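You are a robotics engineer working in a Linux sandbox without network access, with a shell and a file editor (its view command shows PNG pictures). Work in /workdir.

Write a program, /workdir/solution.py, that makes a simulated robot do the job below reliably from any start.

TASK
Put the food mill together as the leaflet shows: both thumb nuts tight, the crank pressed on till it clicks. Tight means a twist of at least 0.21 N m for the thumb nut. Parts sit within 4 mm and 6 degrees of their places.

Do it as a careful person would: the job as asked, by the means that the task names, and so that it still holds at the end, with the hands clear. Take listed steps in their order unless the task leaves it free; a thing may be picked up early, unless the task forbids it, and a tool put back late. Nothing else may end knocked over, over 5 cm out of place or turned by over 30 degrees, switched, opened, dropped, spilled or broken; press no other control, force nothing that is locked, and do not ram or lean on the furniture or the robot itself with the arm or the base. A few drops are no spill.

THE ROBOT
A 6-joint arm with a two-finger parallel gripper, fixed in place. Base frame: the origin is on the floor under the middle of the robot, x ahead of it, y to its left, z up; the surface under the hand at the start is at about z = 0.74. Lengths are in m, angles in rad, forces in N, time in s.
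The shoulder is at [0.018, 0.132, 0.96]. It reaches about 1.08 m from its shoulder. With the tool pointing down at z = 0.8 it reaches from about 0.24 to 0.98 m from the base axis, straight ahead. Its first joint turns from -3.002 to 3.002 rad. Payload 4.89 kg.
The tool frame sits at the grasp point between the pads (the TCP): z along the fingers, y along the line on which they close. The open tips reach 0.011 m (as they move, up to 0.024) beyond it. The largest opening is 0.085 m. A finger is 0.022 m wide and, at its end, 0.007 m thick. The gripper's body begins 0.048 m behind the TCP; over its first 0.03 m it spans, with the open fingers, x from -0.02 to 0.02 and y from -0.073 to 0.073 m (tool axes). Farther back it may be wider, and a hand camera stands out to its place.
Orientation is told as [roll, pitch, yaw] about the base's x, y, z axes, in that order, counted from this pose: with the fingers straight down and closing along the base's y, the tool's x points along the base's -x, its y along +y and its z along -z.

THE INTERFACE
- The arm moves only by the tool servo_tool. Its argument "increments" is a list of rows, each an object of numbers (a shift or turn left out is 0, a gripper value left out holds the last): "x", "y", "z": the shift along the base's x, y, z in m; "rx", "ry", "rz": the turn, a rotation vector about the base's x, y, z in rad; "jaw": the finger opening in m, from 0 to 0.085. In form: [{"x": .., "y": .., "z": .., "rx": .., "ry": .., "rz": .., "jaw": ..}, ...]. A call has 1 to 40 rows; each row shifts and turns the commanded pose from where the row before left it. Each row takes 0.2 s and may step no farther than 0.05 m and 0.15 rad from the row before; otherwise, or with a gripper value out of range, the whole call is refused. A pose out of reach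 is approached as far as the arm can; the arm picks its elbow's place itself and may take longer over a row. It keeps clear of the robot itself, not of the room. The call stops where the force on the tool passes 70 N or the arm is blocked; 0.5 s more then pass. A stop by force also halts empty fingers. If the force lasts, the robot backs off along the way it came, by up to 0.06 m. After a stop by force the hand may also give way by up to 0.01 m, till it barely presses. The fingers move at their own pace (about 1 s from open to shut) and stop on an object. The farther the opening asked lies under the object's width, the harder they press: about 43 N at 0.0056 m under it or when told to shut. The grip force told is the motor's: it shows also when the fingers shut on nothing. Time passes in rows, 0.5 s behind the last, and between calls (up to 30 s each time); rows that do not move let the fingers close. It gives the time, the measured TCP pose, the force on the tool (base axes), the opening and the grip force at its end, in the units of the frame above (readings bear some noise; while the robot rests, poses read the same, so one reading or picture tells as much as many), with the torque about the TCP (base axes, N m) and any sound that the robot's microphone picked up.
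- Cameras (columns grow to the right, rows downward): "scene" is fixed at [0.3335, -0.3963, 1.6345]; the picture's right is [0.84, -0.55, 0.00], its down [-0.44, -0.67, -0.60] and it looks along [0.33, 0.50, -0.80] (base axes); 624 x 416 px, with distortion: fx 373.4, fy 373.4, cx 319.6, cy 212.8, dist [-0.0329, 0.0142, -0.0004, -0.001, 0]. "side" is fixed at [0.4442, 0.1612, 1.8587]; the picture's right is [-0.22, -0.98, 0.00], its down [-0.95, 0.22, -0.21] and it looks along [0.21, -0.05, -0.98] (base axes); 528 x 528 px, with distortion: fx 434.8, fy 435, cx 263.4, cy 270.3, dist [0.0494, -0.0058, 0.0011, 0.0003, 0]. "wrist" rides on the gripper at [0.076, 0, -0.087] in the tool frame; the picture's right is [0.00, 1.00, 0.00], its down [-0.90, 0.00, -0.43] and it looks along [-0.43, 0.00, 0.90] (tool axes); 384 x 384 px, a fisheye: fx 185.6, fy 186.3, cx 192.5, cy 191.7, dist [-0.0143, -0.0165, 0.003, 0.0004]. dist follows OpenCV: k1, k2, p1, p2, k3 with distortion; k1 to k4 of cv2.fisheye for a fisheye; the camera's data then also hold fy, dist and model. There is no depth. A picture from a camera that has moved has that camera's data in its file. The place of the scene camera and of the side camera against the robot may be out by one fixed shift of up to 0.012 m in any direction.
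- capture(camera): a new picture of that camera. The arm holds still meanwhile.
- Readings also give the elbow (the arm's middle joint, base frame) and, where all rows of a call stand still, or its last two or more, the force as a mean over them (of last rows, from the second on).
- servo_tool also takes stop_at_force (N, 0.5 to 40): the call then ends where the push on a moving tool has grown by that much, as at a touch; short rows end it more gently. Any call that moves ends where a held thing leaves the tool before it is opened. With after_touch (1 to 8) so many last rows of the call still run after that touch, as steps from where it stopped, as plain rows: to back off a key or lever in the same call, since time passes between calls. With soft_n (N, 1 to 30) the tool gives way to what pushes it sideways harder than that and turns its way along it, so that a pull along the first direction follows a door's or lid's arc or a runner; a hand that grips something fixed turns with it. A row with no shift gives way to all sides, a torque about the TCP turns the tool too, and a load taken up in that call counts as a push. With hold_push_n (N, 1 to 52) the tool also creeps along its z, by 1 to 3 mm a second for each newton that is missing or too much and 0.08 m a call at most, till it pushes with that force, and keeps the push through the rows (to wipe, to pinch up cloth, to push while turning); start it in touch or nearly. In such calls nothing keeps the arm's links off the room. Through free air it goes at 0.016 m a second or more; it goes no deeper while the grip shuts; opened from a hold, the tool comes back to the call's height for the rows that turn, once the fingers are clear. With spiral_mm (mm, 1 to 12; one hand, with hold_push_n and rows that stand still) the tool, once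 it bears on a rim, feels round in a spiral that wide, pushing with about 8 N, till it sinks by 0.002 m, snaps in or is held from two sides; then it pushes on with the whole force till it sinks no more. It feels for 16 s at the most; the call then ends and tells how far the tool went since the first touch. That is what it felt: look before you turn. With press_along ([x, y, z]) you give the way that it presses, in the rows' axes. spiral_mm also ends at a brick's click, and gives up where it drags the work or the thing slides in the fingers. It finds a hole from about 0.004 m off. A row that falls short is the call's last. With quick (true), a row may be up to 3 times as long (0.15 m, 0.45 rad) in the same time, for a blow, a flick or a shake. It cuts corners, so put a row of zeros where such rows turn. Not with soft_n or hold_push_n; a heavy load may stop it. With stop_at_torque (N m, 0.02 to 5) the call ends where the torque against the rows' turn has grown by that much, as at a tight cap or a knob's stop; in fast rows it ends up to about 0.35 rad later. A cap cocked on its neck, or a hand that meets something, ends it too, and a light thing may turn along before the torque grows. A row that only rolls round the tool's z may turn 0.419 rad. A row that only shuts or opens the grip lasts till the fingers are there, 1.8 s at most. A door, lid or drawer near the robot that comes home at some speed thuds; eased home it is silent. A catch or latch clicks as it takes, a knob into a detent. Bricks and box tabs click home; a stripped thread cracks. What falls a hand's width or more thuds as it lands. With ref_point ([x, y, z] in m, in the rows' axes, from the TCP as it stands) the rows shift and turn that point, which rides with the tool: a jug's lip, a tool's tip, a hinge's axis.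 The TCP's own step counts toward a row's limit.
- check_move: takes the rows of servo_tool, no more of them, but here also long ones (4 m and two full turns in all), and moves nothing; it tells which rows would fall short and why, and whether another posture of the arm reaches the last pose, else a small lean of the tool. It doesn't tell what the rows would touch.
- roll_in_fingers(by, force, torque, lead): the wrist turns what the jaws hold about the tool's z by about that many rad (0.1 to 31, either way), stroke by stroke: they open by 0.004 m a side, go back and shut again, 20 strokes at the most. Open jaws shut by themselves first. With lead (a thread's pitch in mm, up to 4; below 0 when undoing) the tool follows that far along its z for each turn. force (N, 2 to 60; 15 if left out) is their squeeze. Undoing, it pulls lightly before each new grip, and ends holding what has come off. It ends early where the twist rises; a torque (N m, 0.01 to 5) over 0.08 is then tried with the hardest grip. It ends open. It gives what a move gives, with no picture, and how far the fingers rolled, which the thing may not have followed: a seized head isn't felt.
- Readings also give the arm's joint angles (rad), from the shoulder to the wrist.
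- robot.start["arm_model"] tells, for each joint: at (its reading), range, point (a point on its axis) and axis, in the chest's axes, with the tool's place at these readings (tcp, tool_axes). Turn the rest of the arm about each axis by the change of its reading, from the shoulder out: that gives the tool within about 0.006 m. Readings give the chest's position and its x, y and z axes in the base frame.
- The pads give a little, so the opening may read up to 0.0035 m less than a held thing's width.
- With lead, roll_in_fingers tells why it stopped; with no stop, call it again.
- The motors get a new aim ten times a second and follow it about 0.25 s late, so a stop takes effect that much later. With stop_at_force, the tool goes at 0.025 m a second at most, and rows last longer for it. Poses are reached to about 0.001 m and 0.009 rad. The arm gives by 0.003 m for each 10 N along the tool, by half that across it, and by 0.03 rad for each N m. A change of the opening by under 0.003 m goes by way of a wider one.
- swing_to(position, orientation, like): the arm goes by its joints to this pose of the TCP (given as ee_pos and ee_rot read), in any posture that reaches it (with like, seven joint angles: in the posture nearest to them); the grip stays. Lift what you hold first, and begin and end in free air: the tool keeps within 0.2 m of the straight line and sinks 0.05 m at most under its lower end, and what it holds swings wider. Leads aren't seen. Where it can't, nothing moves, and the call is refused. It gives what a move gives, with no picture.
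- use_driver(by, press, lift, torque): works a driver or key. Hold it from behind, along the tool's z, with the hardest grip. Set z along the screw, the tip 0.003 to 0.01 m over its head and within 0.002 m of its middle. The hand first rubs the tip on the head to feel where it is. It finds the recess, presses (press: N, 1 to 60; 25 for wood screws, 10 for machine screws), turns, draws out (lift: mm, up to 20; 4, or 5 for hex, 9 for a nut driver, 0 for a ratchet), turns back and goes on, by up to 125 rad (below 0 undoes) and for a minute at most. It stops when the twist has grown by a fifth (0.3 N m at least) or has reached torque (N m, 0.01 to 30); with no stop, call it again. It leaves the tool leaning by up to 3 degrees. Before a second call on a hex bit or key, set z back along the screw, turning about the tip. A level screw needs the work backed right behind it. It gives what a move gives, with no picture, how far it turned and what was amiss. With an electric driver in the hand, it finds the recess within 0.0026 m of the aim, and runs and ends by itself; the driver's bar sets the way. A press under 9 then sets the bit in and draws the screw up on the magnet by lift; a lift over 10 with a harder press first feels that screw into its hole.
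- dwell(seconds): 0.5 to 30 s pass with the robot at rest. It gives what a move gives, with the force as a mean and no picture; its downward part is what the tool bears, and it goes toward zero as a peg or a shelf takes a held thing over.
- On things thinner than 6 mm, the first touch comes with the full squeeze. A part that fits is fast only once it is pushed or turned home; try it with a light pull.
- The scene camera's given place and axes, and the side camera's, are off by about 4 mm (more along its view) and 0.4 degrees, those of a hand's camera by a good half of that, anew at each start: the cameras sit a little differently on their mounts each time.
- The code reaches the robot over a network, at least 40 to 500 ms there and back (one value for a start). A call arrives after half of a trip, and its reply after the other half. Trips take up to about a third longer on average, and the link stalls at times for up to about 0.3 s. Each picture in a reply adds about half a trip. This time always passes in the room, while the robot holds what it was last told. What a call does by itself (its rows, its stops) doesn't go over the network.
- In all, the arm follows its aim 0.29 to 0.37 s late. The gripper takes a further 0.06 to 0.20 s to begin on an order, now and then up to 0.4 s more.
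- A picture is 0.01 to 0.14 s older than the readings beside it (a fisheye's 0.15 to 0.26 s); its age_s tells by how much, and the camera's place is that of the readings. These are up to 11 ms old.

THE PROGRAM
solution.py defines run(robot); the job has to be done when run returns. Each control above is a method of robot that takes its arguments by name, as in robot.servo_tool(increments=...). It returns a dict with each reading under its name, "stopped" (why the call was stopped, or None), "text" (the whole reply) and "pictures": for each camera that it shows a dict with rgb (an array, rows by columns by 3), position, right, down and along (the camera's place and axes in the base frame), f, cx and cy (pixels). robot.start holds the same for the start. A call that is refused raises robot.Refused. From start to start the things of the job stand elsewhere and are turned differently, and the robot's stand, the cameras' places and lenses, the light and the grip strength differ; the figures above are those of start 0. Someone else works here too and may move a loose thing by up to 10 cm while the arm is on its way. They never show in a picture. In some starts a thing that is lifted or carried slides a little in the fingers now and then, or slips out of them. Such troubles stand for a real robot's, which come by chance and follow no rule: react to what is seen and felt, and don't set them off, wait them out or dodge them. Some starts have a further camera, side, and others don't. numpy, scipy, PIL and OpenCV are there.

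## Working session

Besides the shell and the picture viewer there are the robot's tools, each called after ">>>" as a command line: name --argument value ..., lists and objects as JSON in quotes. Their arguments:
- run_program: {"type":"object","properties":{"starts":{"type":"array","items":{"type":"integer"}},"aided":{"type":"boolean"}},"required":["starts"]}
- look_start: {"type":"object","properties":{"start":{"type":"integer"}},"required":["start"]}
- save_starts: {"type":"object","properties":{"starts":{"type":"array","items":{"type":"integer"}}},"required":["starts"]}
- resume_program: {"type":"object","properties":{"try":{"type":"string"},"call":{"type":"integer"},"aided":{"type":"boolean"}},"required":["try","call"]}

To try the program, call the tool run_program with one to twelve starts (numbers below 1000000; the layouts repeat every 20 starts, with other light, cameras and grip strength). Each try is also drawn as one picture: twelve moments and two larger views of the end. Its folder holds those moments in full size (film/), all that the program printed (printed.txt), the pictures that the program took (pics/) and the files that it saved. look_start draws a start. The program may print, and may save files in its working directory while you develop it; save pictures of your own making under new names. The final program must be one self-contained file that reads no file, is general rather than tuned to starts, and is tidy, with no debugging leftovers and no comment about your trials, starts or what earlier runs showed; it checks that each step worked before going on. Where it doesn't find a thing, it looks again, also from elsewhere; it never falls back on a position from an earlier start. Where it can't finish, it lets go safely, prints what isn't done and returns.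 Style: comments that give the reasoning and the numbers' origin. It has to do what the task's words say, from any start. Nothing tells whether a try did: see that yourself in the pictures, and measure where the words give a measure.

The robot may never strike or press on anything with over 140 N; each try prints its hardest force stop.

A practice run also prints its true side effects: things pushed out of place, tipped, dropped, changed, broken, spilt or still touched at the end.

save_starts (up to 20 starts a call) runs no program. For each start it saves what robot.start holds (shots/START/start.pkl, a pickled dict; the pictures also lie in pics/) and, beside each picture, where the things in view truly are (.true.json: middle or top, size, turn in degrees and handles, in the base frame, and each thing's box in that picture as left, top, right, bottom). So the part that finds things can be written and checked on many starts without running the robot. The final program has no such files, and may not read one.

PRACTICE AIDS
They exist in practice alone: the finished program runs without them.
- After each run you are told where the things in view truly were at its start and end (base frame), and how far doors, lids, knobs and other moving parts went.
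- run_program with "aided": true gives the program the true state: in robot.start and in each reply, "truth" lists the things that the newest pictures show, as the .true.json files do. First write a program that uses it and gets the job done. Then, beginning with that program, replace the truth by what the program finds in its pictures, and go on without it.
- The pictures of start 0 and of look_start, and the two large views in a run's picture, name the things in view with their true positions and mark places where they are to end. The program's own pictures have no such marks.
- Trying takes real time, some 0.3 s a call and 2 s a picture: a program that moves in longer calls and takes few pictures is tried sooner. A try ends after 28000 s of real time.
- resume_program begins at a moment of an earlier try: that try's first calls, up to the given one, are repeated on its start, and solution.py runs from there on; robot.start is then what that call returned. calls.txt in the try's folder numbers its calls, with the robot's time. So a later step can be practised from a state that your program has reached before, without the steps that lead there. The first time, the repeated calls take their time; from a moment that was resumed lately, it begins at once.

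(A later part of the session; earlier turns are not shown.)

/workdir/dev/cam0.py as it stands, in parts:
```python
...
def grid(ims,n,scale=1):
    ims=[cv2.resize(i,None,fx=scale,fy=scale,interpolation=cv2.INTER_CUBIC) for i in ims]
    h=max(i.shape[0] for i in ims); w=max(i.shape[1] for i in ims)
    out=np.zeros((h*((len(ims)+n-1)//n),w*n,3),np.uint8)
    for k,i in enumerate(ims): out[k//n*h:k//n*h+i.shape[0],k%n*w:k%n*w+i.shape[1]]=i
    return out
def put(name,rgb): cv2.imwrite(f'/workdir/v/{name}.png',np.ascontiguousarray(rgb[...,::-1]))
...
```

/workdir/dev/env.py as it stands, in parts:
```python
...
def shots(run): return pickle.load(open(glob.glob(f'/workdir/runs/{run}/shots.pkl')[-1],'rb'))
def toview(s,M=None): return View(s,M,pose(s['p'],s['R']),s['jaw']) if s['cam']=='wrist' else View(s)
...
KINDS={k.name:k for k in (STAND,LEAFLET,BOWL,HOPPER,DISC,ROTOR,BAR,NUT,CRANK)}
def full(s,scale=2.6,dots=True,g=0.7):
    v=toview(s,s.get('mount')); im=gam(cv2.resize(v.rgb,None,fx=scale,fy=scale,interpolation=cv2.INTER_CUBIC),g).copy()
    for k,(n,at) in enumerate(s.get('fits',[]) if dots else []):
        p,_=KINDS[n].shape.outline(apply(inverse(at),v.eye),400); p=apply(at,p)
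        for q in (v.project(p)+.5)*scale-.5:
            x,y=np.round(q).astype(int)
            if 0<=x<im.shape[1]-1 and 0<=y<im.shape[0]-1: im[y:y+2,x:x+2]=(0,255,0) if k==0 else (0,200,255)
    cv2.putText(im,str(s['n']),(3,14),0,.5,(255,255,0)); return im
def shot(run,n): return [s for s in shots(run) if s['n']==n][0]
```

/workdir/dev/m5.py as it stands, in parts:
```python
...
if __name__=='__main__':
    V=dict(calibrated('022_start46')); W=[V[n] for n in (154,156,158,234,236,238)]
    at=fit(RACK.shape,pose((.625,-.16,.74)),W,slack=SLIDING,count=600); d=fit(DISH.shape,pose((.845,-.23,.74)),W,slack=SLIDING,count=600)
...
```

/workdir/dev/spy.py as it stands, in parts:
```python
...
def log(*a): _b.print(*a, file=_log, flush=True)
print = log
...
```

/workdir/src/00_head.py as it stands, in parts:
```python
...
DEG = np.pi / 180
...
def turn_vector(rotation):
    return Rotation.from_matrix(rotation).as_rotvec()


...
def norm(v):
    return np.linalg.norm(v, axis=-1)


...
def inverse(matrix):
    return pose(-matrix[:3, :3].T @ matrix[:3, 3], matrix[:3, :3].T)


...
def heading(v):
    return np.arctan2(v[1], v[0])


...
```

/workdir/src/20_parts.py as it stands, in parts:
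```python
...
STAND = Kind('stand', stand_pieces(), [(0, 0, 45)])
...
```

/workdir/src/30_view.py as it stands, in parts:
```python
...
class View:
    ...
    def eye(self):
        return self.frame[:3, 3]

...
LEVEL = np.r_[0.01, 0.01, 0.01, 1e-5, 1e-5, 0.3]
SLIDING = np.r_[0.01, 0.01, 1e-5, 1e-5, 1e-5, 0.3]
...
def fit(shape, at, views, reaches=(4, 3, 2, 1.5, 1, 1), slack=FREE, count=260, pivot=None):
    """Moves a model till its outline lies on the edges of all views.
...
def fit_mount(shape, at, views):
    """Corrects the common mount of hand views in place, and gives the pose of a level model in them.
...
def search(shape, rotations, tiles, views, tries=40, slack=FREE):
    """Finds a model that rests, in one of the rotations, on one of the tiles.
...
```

View /workdir/v/a.png

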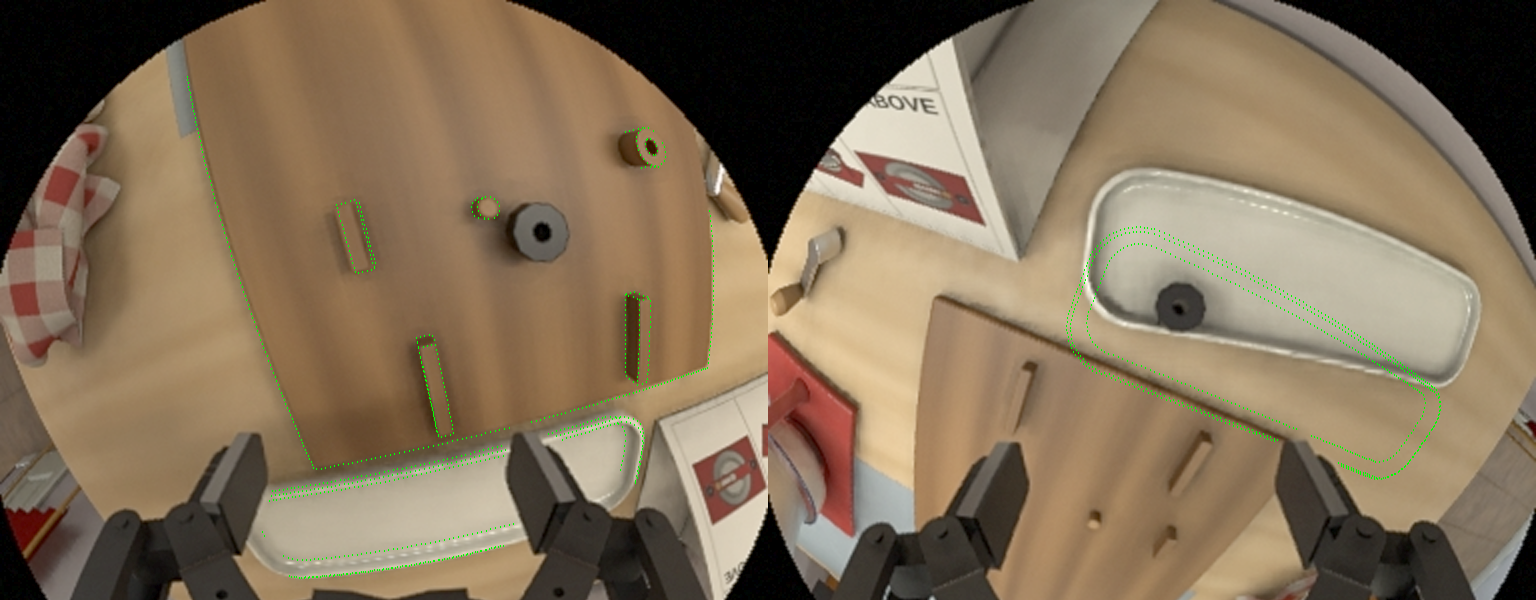

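```bash
cd /workdir; sed -n '/STATE 55/,/STATE 131/p' runs/022_start40/log.txt | grep -E 'peck|mill|down' | cut -c1-120; echo; sed -n '/STATE 160/,/STATE 259/p' runs/022_start51/log.txt | grep -E 'peck|mill|down|Setb' | cut -c1-130; echo;  sed -n '/STATE 123/,/STATE 193/p' runs/022_start53/log.txt | grep -E 'peck|mill|down|Setb|spiral' | cut -c1-330
```

```text
  mill [ 2.  -0.3  0. ] 0.04 edge 0.88 
  mill [-0.1  0.6 -0. ] 0.04 edge 0.76 
  peck [[0.9, -0.0, 1.0], [1.0, -0.5, 7.5]] [0. 0. 0.]
  peck [[0.0, -0.8, 1.8], [0.1, -1.1, 7.3]] [ 0.3 -0.  -0.5]
  peck [[-0.4, 1.6, 1.5], [-0.3, 1.0, 7.2]] [ 0.1 -0.4 -5.7]
  peck [[-0.3, 0.9, 1.8], [-0.2, -0.0, 7.5]] [ 0.5 -0.1  0.8]
  peck [[-0.8, -0.6, 1.8], [-0.7, -0.3, 7.8]] [1.  0.6 0.2]
  peck [[1.0, -0.6, 1.8], [1.1, 0.9, 7.5]] [-0.6  0.8  9.9]
  peck [[0.2, -1.4, 2.0], [0.3, -0.4, 7.7]] [-0.1  1.3  9. ]
  peck [[-1.0, 1.5, 1.9], [-0.9, 1.2, 7.6]] [-0.6 -0.3 -6.9]
  peck [[1.2, 0.7, 1.5], [1.3, -1.8, 7.4]] [-0.6 -0.3 -6.9]
  peck [[-1.3, 1.3, 1.8], [-1.2, 0.2, 8.4]] [ 1.2 -0.3 -0.2]
  peck [[-1.6, -0.4, 1.8], [-1.5, -1.7, 8.3]] [ 1.9  0.6 -1.4]
  peck [[2.5, -0.4, -13.5], [2.6, -0.3, -7.5]] [-2.3 -0.1  1.2]
  down [-2.3 -1.   0.8] 0.2 [ 0.17 -0.26 -1.99] [-0.09  0.11  0.02]
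  mill [-2.2 -0.3  0. ] -0.15 edge 0.85 

  mill [ 0.2 -0.2  0. ] -1.16 edge 0.57 
  mill [-0.3 -0.   0. ] -0.03 edge 0.60 
  peck [[0.2, 0.3, -13.1], [0.5, 0.9, -5.2], [0.6, 0.3, 2.1]] [0. 0. 0.]
  peck [[-1.8, 0.2, -18.5], [-1.7, 0.1, -12.4], [-1.3, 0.8, -1.5]] [-0.1  0.  -6.8]
  peck [[-1.9, 0.2, -19.2], [-1.7, 1.0, -11.9], [-1.5, 0.1, -3.3]] [-0.1  0.  -6.8]
  peck [[-1.3, 0.1, -13.4], [-1.1, 0.8, -6.0], [-0.9, 0.1, 2.4]] [-0.1  0.2 -6.1]
  peck [[-1.6, -1.0, -19.8], [-1.4, 0.1, -13.2], [-1.2, -1.5, -3.3]] [ 0.4  0.4 -8.2]
  peck [[-1.2, 0.9, -19.3], [-0.9, 0.1, -11.6], [-0.8, 2.3, -3.8]] [ 0.5 -1.   6.6]
  down [ 0.9 -1.3 19.4] 5.1 [-0.12 -0.35 -1.5 ] [0.   0.01 0.  ]
  down [ 1.1 -1.2 17.7] 5.1 [-0.48  0.17 -0.83] [-0.04 -0.03 -0.02]
  down [ 1.  -1.2 16.5] 5.2 [-0.04  0.08 -0.99] [-0.02 -0.05 -0.02]
  down [ 1.  -1.1 16.7] 5.3 [ 0.13  0.01 -1.65] [0.02 0.01 0.  ]
  down [ 1.1 -1.5 15.5] 5.8 [-0.53  0.5  -1.12] [-0.01 -0.03  0.01]
  down [ 1.  -1.3 15.6] 6.2 [-0.31 -0.13 -0.24] [-0.03 -0.08 -0.03]
  down [ 0.9 -0.9 14.9] 5.8 [-2.09 -0.34  0.57] [-0.04 -0.04  0.02]
Setback: the bridge bar does not go down.
  mill [ 0.1 -0.1  0. ] 0.09 edge 0.60 
  mill [0.1 0.  0. ] 0.22 edge 0.59 
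  peck [[-0.5, -0.6, -17.1], [-0.2, -0.7, -8.8], [-0.1, 0.1, -2.1]] [0. 0. 0.]
  peck [[-1.7, -1.2, -21.0], [-1.5, -0.4, -12.8], [-1.3, -1.3, -5.9]] [ 0.3  0.8 -3.4]
  down [ 1.   0.6 15.1] 0.3 [ 0.68  1.45 -2.22] [0.07 0.02 0.12]
  down [0.8 0.6 1.2] 1.4 [ 0.25  0.85 -1.78] [0.04 0.02 0.09]
  mill [ 0.1  0.5 -0. ] 0.97 edge 0.68 

  mill [0.1 0.2 0. ] 0.09 edge 0.73 
  mill [-0.1  0.   0. ] -0.03 edge 0.73 
  peck [[-0.4, 0.5, -5.8]] [0. 0. 0.]
  down [-0.2  0.2  3.2] 0.6 [ 0.31 -0.37  0.02] [0.01 0.   0.  ]
  down [ 0.5 -0.1  3.2] 0.6 [-0.05 -0.1   0.02] [-0.03  0.02  0.03]
  down [-0.2 -0.9  3.4] 1.0 [-0.2  -0.23 -0.35] [ 0.01 -0.03  0.  ]
  down [-0.2 -1.   3.5] 1.0 [0.19 0.06 0.02] [0.03 0.   0.  ]
  down [ 0.1 -1.   3.5] 1.1 [-0.13 -0.15 -0.18] [ 0.03 -0.03  0.  ]
  down [-0.  -1.1  3.5] 1.1 [ 0.1  -0.34  0.06] [-0.01 -0.01  0.03]
  down [ 0.1 -1.2  3.5] 1.1 [0.2  0.2  0.08] [ 0.03 -0.05  0.04]
Setback: the rotor does not go down.
  mill [ 0.  -0.3  0. ] -0.01 edge 0.73 
  mill [0.1 0.2 0. ] -0.02 edge 0.73 
  peck [[0.3, -0.3, -6.2]] [0. 0. 0.]
  down [-0.3  0.5  2.8] 0.1 [-0.05  0.01 -0.44] [-0.05  0.01 -0.03]
  mill [-0.1 -0.   0. ] -0.06 edge 0.73 
```

```bash
cd /workdir; sed -n '/STATE 160/,/STATE 259/p' runs/022_start51/log.txt | grep -E 'hold|stop_at_force.: 2' | cut -c1-190 | head -17; echo;  sed -n '/STATE 123/,/STATE 193/p' runs/022_start53/log.txt | grep -E 'hover|hold|stop_at_force.: (3|4|12),' | cut -c1-160 | head -14
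```

```text
  hold [0.  0.6 0.1] [ 0.  -0.1  0. ] edge 0.59 -> 0.81  
  hold [-0.6  0.1 -0.4] [ 0.5  0.4 -0. ] edge 0.68 -> 0.77  
  hold [0. 0. 0.] [0. 0. 0.] edge 0.72 -> 0.72  
#179 servo {'stop_at_force': 2, 'n': 26, 'd': [-0.1, 0.0, -23.8]} 373.8 [0.6417, 0.0775, 0.9255] F [0.3, 0.0, -1.9]  T [-0.03, -0.03, -0.06] w 0.028 23.5 stopped in row 19: the force on the 
  hold [0. 0. 0.] [0. 0. 0.] edge 0.66 -> 0.66  
#183 servo {'stop_at_force': 2, 'n': 11, 'd': [0.1, 0.0, -9.0]} 379.6 [0.6435, 0.078, 0.9209] F [0.5, 0.2, -1.0]  T [-0.01, 0.03, -0.03] w 0.028 23.9 stopped in row 10: the force on the tool
  hold [-0.2 -0.1  0.5] [-0.1 -1.   0.4] edge 0.49 -> 0.63  
#187 servo {'stop_at_force': 2, 'n': 11, 'd': [-0.1, 0.1, -9.0]} 385.8 [0.6437, 0.0779, 0.9208] F [-0.9, -0.7, -1.5] [-0.83, 0.55, 1.81] T [0.03, 0.0, -0.04] w 0.028 23.4 stopped in row 11: 
  hold [-0.1 -0.1  0.4] [-0.1  0.2  0. ] edge 0.61 -> 0.62  
#191 servo {'stop_at_force': 2, 'n': 11, 'd': [0.0, 0.1, -8.9]} 390.6 [0.6432, 0.0782, 0.9267] F [0.2, 1.0, -0.9]  T [-0.02, -0.05, -0.01] w 0.028 23.6 stopped in row 4: the force on the too
  hold [-0.  0. -0.] [0. 0. 0.] edge 0.63 -> 0.63  
#195 servo {'stop_at_force': 2, 'n': 12, 'd': [0.0, 0.1, -9.0]} 397.0 [0.6437, 0.0792, 0.9202] F [0.0, 0.4, -1.6] [-0.09, -0.01, -1.18] T [0.02, 0.0, 0.01] w 0.028 24.2 stopped in row 12: th
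  hold [-0.2  0.1 -0.1] [ 0.1 -0.5 -0.2] edge 0.61 -> 0.66  
#199 servo {'stop_at_force': 2, 'n': 11, 'd': [-0.1, 0.2, -9.0]} 403.2 [0.6431, 0.0777, 0.9212] F [0.5, 0.1, -0.7] [-0.74, 0.26, -0.62] T [0.01, -0.05, -0.01] w 0.028 23.7 stopped in row 11:
  hold [ 0.3 -0.1  0.2] [0.  0.1 0.3] edge 0.60 -> 0.63  
  hold [0.1 0.3 0.5] [-0.3 -4.5 -0. ] edge 0.38 -> 0.71  
  hold [-0.4 -0.2  0.4] [-0.2  0.1 -0.2] edge 0.57 -> 0.69  

  hover [0.4989 0.0751 0.7406] 0.5 0.73 
#132 servo {'stop_at_force': 4, 'n': 4, 'd': [-0.6, 0.7, -55.0]} 263.1 [0.5006, 0.0732, 0.83] F [0.6, 0.2, 0.0] [-0.02, -0.25, -0.28] T [0.02, -0.01, 0.0] w 0.0
  hover [0.499  0.075  0.7405] 0.5 0.67 
#135 servo {'stop_at_force': 12, 'n': 6, 'd': [0.0, 0.0, 35.0]} 267.4 [0.4998, 0.0743, 0.8637] F [-0.4, -0.3, -1.8] [-0.19, -0.35, -1.2] T [-0.01, 0.01, -0.03] 
  hold [-0.6  0.  -0.7] [-0.5 -0.  -1.5] edge 0.58 -> 0.68  
  hold [ 2.3 -0.1  2.6] [-0.2 -1.4  1.6] edge 0.47 -> 0.66  
#139 servo {'stop_at_force': 4, 'n': 5, 'd': [2.9, -0.5, -84.0]} 275.6 [0.7066, 0.0279, 0.9306] F [0.0, -0.5, -1.7] [0.03, 0.23, -1.54] T [0.01, -0.01, -0.02] w
  hold [-0.6  0.   1.2] [0.4 1.4 0.4] edge 0.61 -> 0.69  
  hold [-0.3 -0.   0.2] [0.5 0.  0.1] edge 0.63 -> 0.67  
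#145 servo {'stop_at_force': 3, 'n': 10, 'd': [0.0, 0.0, -11.5]} 282.4 [0.7057, 0.028, 0.9149] F [0.1, 0.0, -0.1]  T [-0.02, -0.05, -0.03] w 0.0098 34.8 stopped
  hold [0.4 0.1 0.1] [-0.1 -0.2  0.3] edge 0.63 -> 0.65  
#149 servo {'stop_at_force': 4, 'n': 8, 'd': [0.0, 0.0, -8.1]} 286.0 [0.7064, 0.0276, 0.9149] F [-0.1, -0.6, -0.8]  T [-0.03, 0.03, 0.01] w 0.0098 35.1 stopped 
  hold [0. 0. 0.] [0. 0. 0.] edge 0.64 -> 0.64  
  hold [ 0.2  0.  -0.2] [ 0.5 -0.   0.7] edge 0.62 -> 0.66  
```

```bash
cd /workdir/dev; export OMP_NUM_THREADS=1 OPENBLAS_NUM_THREADS=1; cat > t7.py <<'EOF'
# spread of single-view fits of the stand under different calibrations
from env import *
def millviews(S):
    out=[]
    for s in S:
        F=s.get('fits',[]); names=[n for n,_ in F]
        if 'stand' in names:
            i=names.index('stand'); out.append((s,F[:i],F[i:]))
    return out
for run in sys.argv[1:]:
    S=[s for s in shots(run) if s['cam']=='wrist']; far,near=S[:8],S[8:13]; MV=millviews(S); at0=MV[0][2][0][1]
    for name,use in (('near',near),('all',near+far)):
        M=np.eye(4); V=[toview(s,M) for s in use]; at=fit(STAND.shape,at0,V[:5],(6,5,4,3,2,1),LEVEL); at=fit_mount(STAND.shape,at,V)
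        E=[]
        for s,held,F in MV[:15]:
            v=toview(s,M); v.load=[(KINDS[n].shape,a) for n,a in held+F[1:]]
            b=fit(STAND.shape,at,[v],(3,2,1.5,1,1),SLIDING,600); E.append(np.r_[(b-at)[:2,3]*1e3,heading((b@inverse(at))[:3,0])/DEG])
        E=np.array(E); print(run,name,(M[:3,3]*1e3).round(1),(turn_vector(M[:3,:3])*1e3).round(1),'z',round(at[2,3]*1e3,1),'rms',np.sqrt((E**2).mean(0)).round(2),'hopper',E[3:5].round(1).tolist(),flush=True)
EOF
(python3 t7.py 022_start40 022_start41 022_start43 > /tmp/a & python3 t7.py 022_start51 022_start52 022_start53 > /tmp/b; wait); cat /tmp/a /tmp/b
```

```text
022_start40 near [-0.   2.5  2.5] [-3.4  4.8 -1.6] z 740.0 rms [0.72 0.53 0.08] hopper [[2.3, -0.5, 0.1], [-0.9, -0.7, 0.1]]
022_start40 all [0.1 2.1 2.7] [-4.6  3.9 -0.6] z 740.1 rms [0.72 0.53 0.07] hopper [[2.4, -0.5, 0.0], [-0.8, -0.7, 0.0]]
022_start41 near [-1.6  0.8 -0.4] [-3.   4.8 -1. ] z 739.5 rms [0.48 0.64 0.09] hopper [[0.7, 1.5, 0.0], [0.6, 1.3, 0.0]]
022_start41 all [-1.3  0.8 -0.4] [-2.9  3.1  0.8] z 739.4 rms [0.46 0.61 0.11] hopper [[0.5, 1.3, 0.0], [0.4, 1.3, 0.0]]
022_start43 near [ 0.7  0.3 -2.4] [-1.8  5.3 -3.5] z 739.7 rms [0.43 0.7  0.08] hopper [[0.1, 1.6, 0.0], [0.5, 1.2, -0.0]]
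022_start43 all [ 0.9  0.3 -2.3] [-1.   4.  -1.8] z 740.0 rms [0.55 0.71 0.09] hopper [[-0.2, 1.6, -0.0], [0.2, 1.3, -0.0]]
022_start51 near [-1.7  3.1 -1. ] [ 0.7  0.5 -5.1] z 740.2 rms [0.41 0.6  0.1 ] hopper [[-0.8, 1.0, -0.1], [-0.8, 0.6, -0.1]]
022_start51 all [-1.3  3.1 -1. ] [ 0.7 -1.8 -2.9] z 740.3 rms [0.38 0.59 0.1 ] hopper [[-0.7, 0.7, -0.0], [-0.8, 0.4, -0.1]]
022_start52 near [-1.5  1.2 -1. ] [-5.   4.3 -3.1] z 739.6 rms [0.38 0.58 0.11] hopper [[-0.6, -0.9, -0.1], [-0.7, -0.8, 0.0]]
022_start52 all [-1.   1.2 -1.1] [-4.9  1.8 -0.3] z 739.6 rms [0.49 0.58 0.12] hopper [[-0.9, -1.0, -0.0], [-0.9, -0.9, 0.0]]
022_start53 near [ 1.4  0.4 -0.8] [-3.7  0.3 -0.4] z 740.0 rms [0.44 0.52 0.09] hopper [[-0.4, 0.5, 0.1], [-0.9, 0.0, 0.0]]
022_start53 all [ 1.2  0.5 -0.9] [-4.   1.4 -1.7] z 739.9 rms [0.4  0.47 0.09] hopper [[-0.2, 0.3, 0.1], [-0.8, -0.1, 0.0]]
```

```bash
cd /workdir; cat runs/022_*/log.txt | grep -o 'stopped.*' | sed 's/row [0-9]*/row N/' | sort | uniq -c | sort -rn | cut -c1-260; grep -E '^#(17[2-9]|18[0-9]|19[0-9]) servo' runs/022_start51/log.txt | sed -E "s/servo //; s/'stop_at_force'/s/; s/ T .*w [0-9. ]*//; s/stopped.*/STOP/" | cut -c1-150
```

```text
    207 stopped in row N: the force on the tool changed by as much as was asked; the commanded pose now lies on the row's line, as far along as the tool got
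     52 stopped: the twist at the wrist rose to the torque asked for
     13 stopped in row N: it sank and bears again, or is held from two sides; the commanded pose is now the measured one
      5 stopped in row N: the held thing left the tool; the commanded pose is now the measured one
      2 stopped on its way.
#172 {s: 12, 'n': 6, 'd': [0.0, 0.0, 35.0]} 360.0 [0.7994, -0.2605, 0.8205] F [0.0, 0.7, -2.3] [0.18, -0.11, -1.24]
#174 {'n': 16, 'd': [-154.9, 338.3, 148.4]} 364.5 [0.646, 0.0793, 0.9694] F [-0.4, -0.3, -1.3] [-0.44, 0.53, -1.47]
#176 {s: 4, 'n': 3, 'd': [-0.7, -0.3, -20.5]} 367.1 [0.644, 0.0784, 0.9493] F [0.0, -0.3, -0.8] [0.12, 0.01, -1.62]
#178 {'n': 3, 'd': [-1.4, 0.2, -6.2]} 369.2 [0.6428, 0.0783, 0.9429] F [-0.5, -1.2, -2.1] [0.36, 0.2, -1.91]
#179 {s: 2, 'n': 26, 'd': [-0.1, 0.0, -23.8]} 373.8 [0.6417, 0.0775, 0.9255] F [0.3, 0.0, -1.9] lies on the row's line, as far along as the tool got
#180 {'n': 2, 'd': [0.0, 0.0, 0.0]} 375.1 [0.6419, 0.0784, 0.9262] F [2.6, -1.3, -1.9] [1.78, -0.33, -1.7]
#182 {'n': 3, 'd': [0.3, 0.2, 2.1]} 377.0 [0.642, 0.0785, 0.9278] F [-0.4, 1.0, -2.1] [0.19, -0.02, -1.38]
#183 {s: 2, 'n': 11, 'd': [0.1, 0.0, -9.0]} 379.6 [0.6435, 0.078, 0.9209] F [0.5, 0.2, -1.0] lies on the row's line, as far along as the tool got
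#184 {'n': 2, 'd': [0.0, 0.0, 0.0]} 380.9 [0.6435, 0.078, 0.9212] F [0.2, 0.5, -2.0] [-0.11, -0.2, -1.65]
#186 {'n': 3, 'd': [0.1, 0.1, 7.2]} 382.9 [0.6438, 0.0781, 0.928] F [-0.9, 0.8, -1.6] [-0.39, -0.1, -1.11]
#187 {s: 2, 'n': 11, 'd': [-0.1, 0.1, -9.0]} 385.8 [0.6437, 0.0779, 0.9208] F [-0.9, -0.7, -1.5] [-0.83, 0.55, 1.81]lies on the row's line, as far alo
#188 {'n': 2, 'd': [0.0, 0.0, 0.0]} 387.1 [0.6437, 0.0779, 0.921] F [-0.6, 0.4, -1.0] [-0.21, 0.42, -1.49]
#190 {'n': 3, 'd': [-0.1, 0.4, 7.7]} 389.0 [0.6424, 0.0785, 0.9277] F [0.4, 0.5, -1.9] [-0.09, -0.22, -1.53]
#191 {s: 2, 'n': 11, 'd': [0.0, 0.1, -8.9]} 390.6 [0.6432, 0.0782, 0.9267] F [0.2, 1.0, -0.9] lies on the row's line, as far along as the tool got
#192 {'n': 2, 'd': [0.0, 0.0, 0.0]} 391.9 [0.6432, 0.0782, 0.9268] F [1.4, 0.1, -2.2] [0.32, 0.78, -1.68]
#194 {'n': 3, 'd': [0.6, 0.1, 1.8]} 393.9 [0.643, 0.0782, 0.9286] F [-0.6, 0.3, -1.1] [-0.16, 0.7, -1.97]
#195 {s: 2, 'n': 12, 'd': [0.0, 0.1, -9.0]} 397.0 [0.6437, 0.0792, 0.9202] F [0.0, 0.4, -1.6] [-0.09, -0.01, -1.18]lies on the row's line, as far alon
#196 {'n': 2, 'd': [0.0, 0.0, 0.0]} 398.3 [0.6437, 0.0792, 0.9202] F [-0.3, -0.4, -0.9] [-0.04, -0.15, -1.58]
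#198 {'n': 3, 'd': [-0.5, -1.4, 8.2]} 400.2 [0.6432, 0.0764, 0.9282] F [-0.3, 0.7, -2.1] [-0.21, 0.19, -1.43]
#199 {s: 2, 'n': 11, 'd': [-0.1, 0.2, -9.0]} 403.2 [0.6431, 0.0777, 0.9212] F [0.5, 0.1, -0.7] [-0.74, 0.26, -0.62]lies on the row's line, as far alon
```

```bash
cd /workdir; python3 - <<'EOF'
import glob,re,numpy as np
seqs=[]
for f in glob.glob('runs/022_*/log.txt'):
    c=np.zeros(3); cur=[]
    for l in open(f):
        m=re.match(r"#\d+ (servo|roll_) (\{.*?\}) [\d.]+ (\[.*?\])",l)
        if not m: continue
        a=eval(m.group(2)); p=np.array(eval(m.group(3)))*1e3
        if m.group(1)=='roll_' or 'measured one' in l or ('stopped' in l and np.hypot(*a['d'][:2])>.3): seqs.append(cur); cur=[]; continue
        c=c+a['d']
        if any(a['d']): cur.append(np.r_[(p-c)[:2],np.linalg.norm(a['d'])])
    seqs.append(cur)
seqs=[np.array(s) for s in seqs if len(s)>20]
for lag in (1,2,3,5,10):
    print(lag,[np.sqrt(np.mean(np.vstack([(s[lag:,:2]-s[:-lag,:2])[(s[lag:,2]>lo)&(s[lag:,2]<=hi)] for s in seqs])**2)/2).round(2) for lo,hi in ((0,3),(3,12),(12,60),(60,2000))])
for w in (1,2,3,4,8,20):
    E=[]
    for s in seqs:
        a=s[0,:2]
        for k,r in enumerate(s[1:]):
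            if k>8 and r[2]<30: E.append(r[:2]-a)
            a=a+(r[:2]-a)/min(k+2,w)
    print('window',w,np.sqrt(np.mean(np.square(E))).round(2))
EOF
```

```text
1 [np.float64(0.34), np.float64(0.4), np.float64(0.6), np.float64(0.89)]
2 [np.float64(0.54), np.float64(0.57), np.float64(0.73), np.float64(0.92)]
3 [np.float64(0.59), np.float64(0.64), np.float64(0.79), np.float64(0.9)]
5 [np.float64(0.67), np.float64(0.7), np.float64(0.82), np.float64(0.91)]
10 [np.float64(0.81), np.float64(0.81), np.float64(0.79), np.float64(0.92)]
window 1 0.61
window 2 0.54
window 3 0.54
window 4 0.54
window 8 0.55
window 20 0.56
```

```bash
cd /workdir/dev; python3 - <<'EOF'
from env import *
put('a',grid([full(shot('022_start57',271),1.35),full(shot('022_start46',313),1.35),full(shot('022_start46',308),1.35)],3))
EOF
```

```text
(no output)
```

View /workdir/v/a.png

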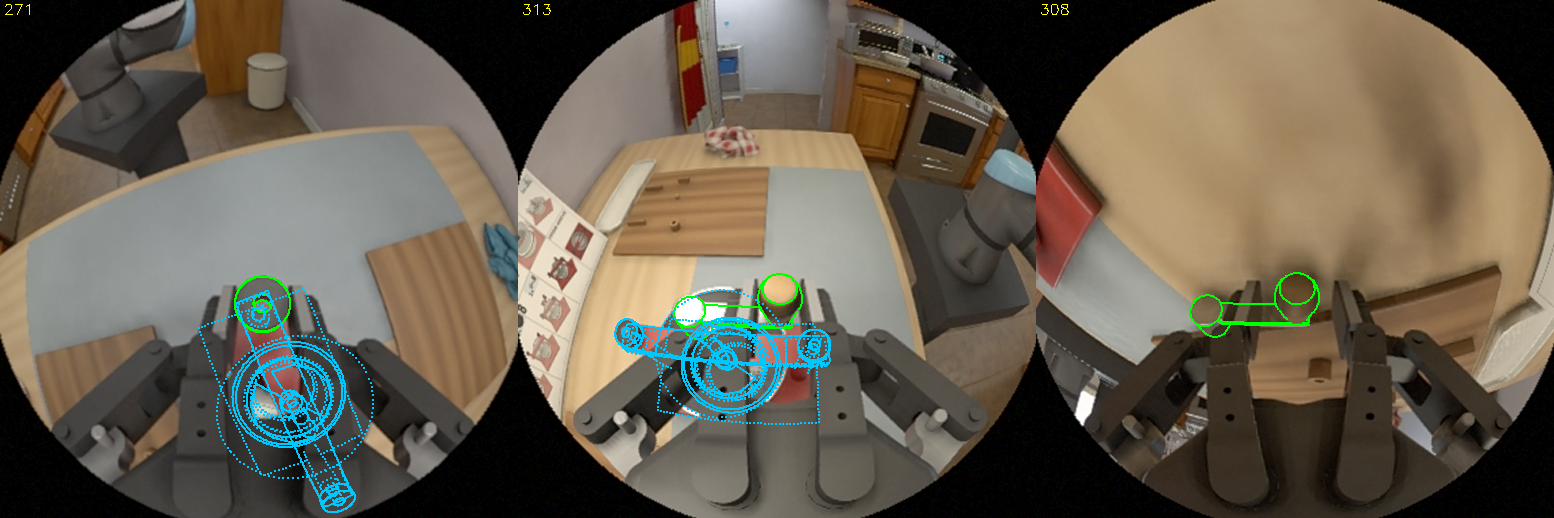

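```bash
cd /workdir; cat > dev/rolls.py <<'EOF'
import glob,re,sys
for f in sorted(glob.glob(f'/workdir/runs/{sys.argv[1]}/log.txt')):
    o=[]
    for l in open(f):
        if ' roll_ ' in l: o.append('%.2f'%float(re.search(r'rolled: ([-\d.]+)',l).group(1))+('T' if 'torque asked' in l else '?' if 'stopped' in l else ''))
        if 'nut is on' in l: o.append('|')
    print(f.split('/')[-2],*o)
EOF
python3 dev/rolls.py '022_*'
```

```text
022_start40 12.57 12.57 12.57 0.14T | 12.57 12.57 12.57 0.89T 0.00T |
022_start41 12.57 12.57 12.57 0.33T 0.14T | 12.57 12.57 12.57 0.16T |
022_start43 12.57 12.57 12.57 0.33T 0.02T | 12.57 12.57 12.57 0.16T |
022_start44 12.57 12.57 12.57 0.87T 0.14T | 12.57 12.57 12.57 0.31T 0.37T 0.72T 0.00T |
022_start46 12.57 12.57 12.57 0.14T | 12.57 12.57 12.57 0.31T 0.87T 0.00T |
022_start48 12.57 12.57 12.57 0.63T 0.02T | 12.57 12.57 12.57 0.68T 0.91T 0.00T |
022_start50 12.57 12.57 12.57 0.33T 0.59T 0.00T | 12.57 12.57 12.57 0.91T 0.02T |
022_start51 12.57 12.57 12.57 0.14T | 12.57 12.57 12.57 0.31T 0.59T 0.72T 3.14T 0.00T |
022_start52 12.57 12.57 12.57 0.16T | 12.57 12.57 12.57 0.33T 0.73T 0.79T 3.00T 0.00T |
022_start53 12.57 12.57 12.57 0.16T | 12.57 12.57 12.57 0.16T |
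022_start56 12.57 12.57 12.57 0.33T 0.14T | 12.57 12.57 12.57 0.61T 0.16T |
022_start57 12.57 12.57 12.57 0.31T 0.14T | 12.57 12.57 12.57 0.31T 0.58T 0.00T |
```

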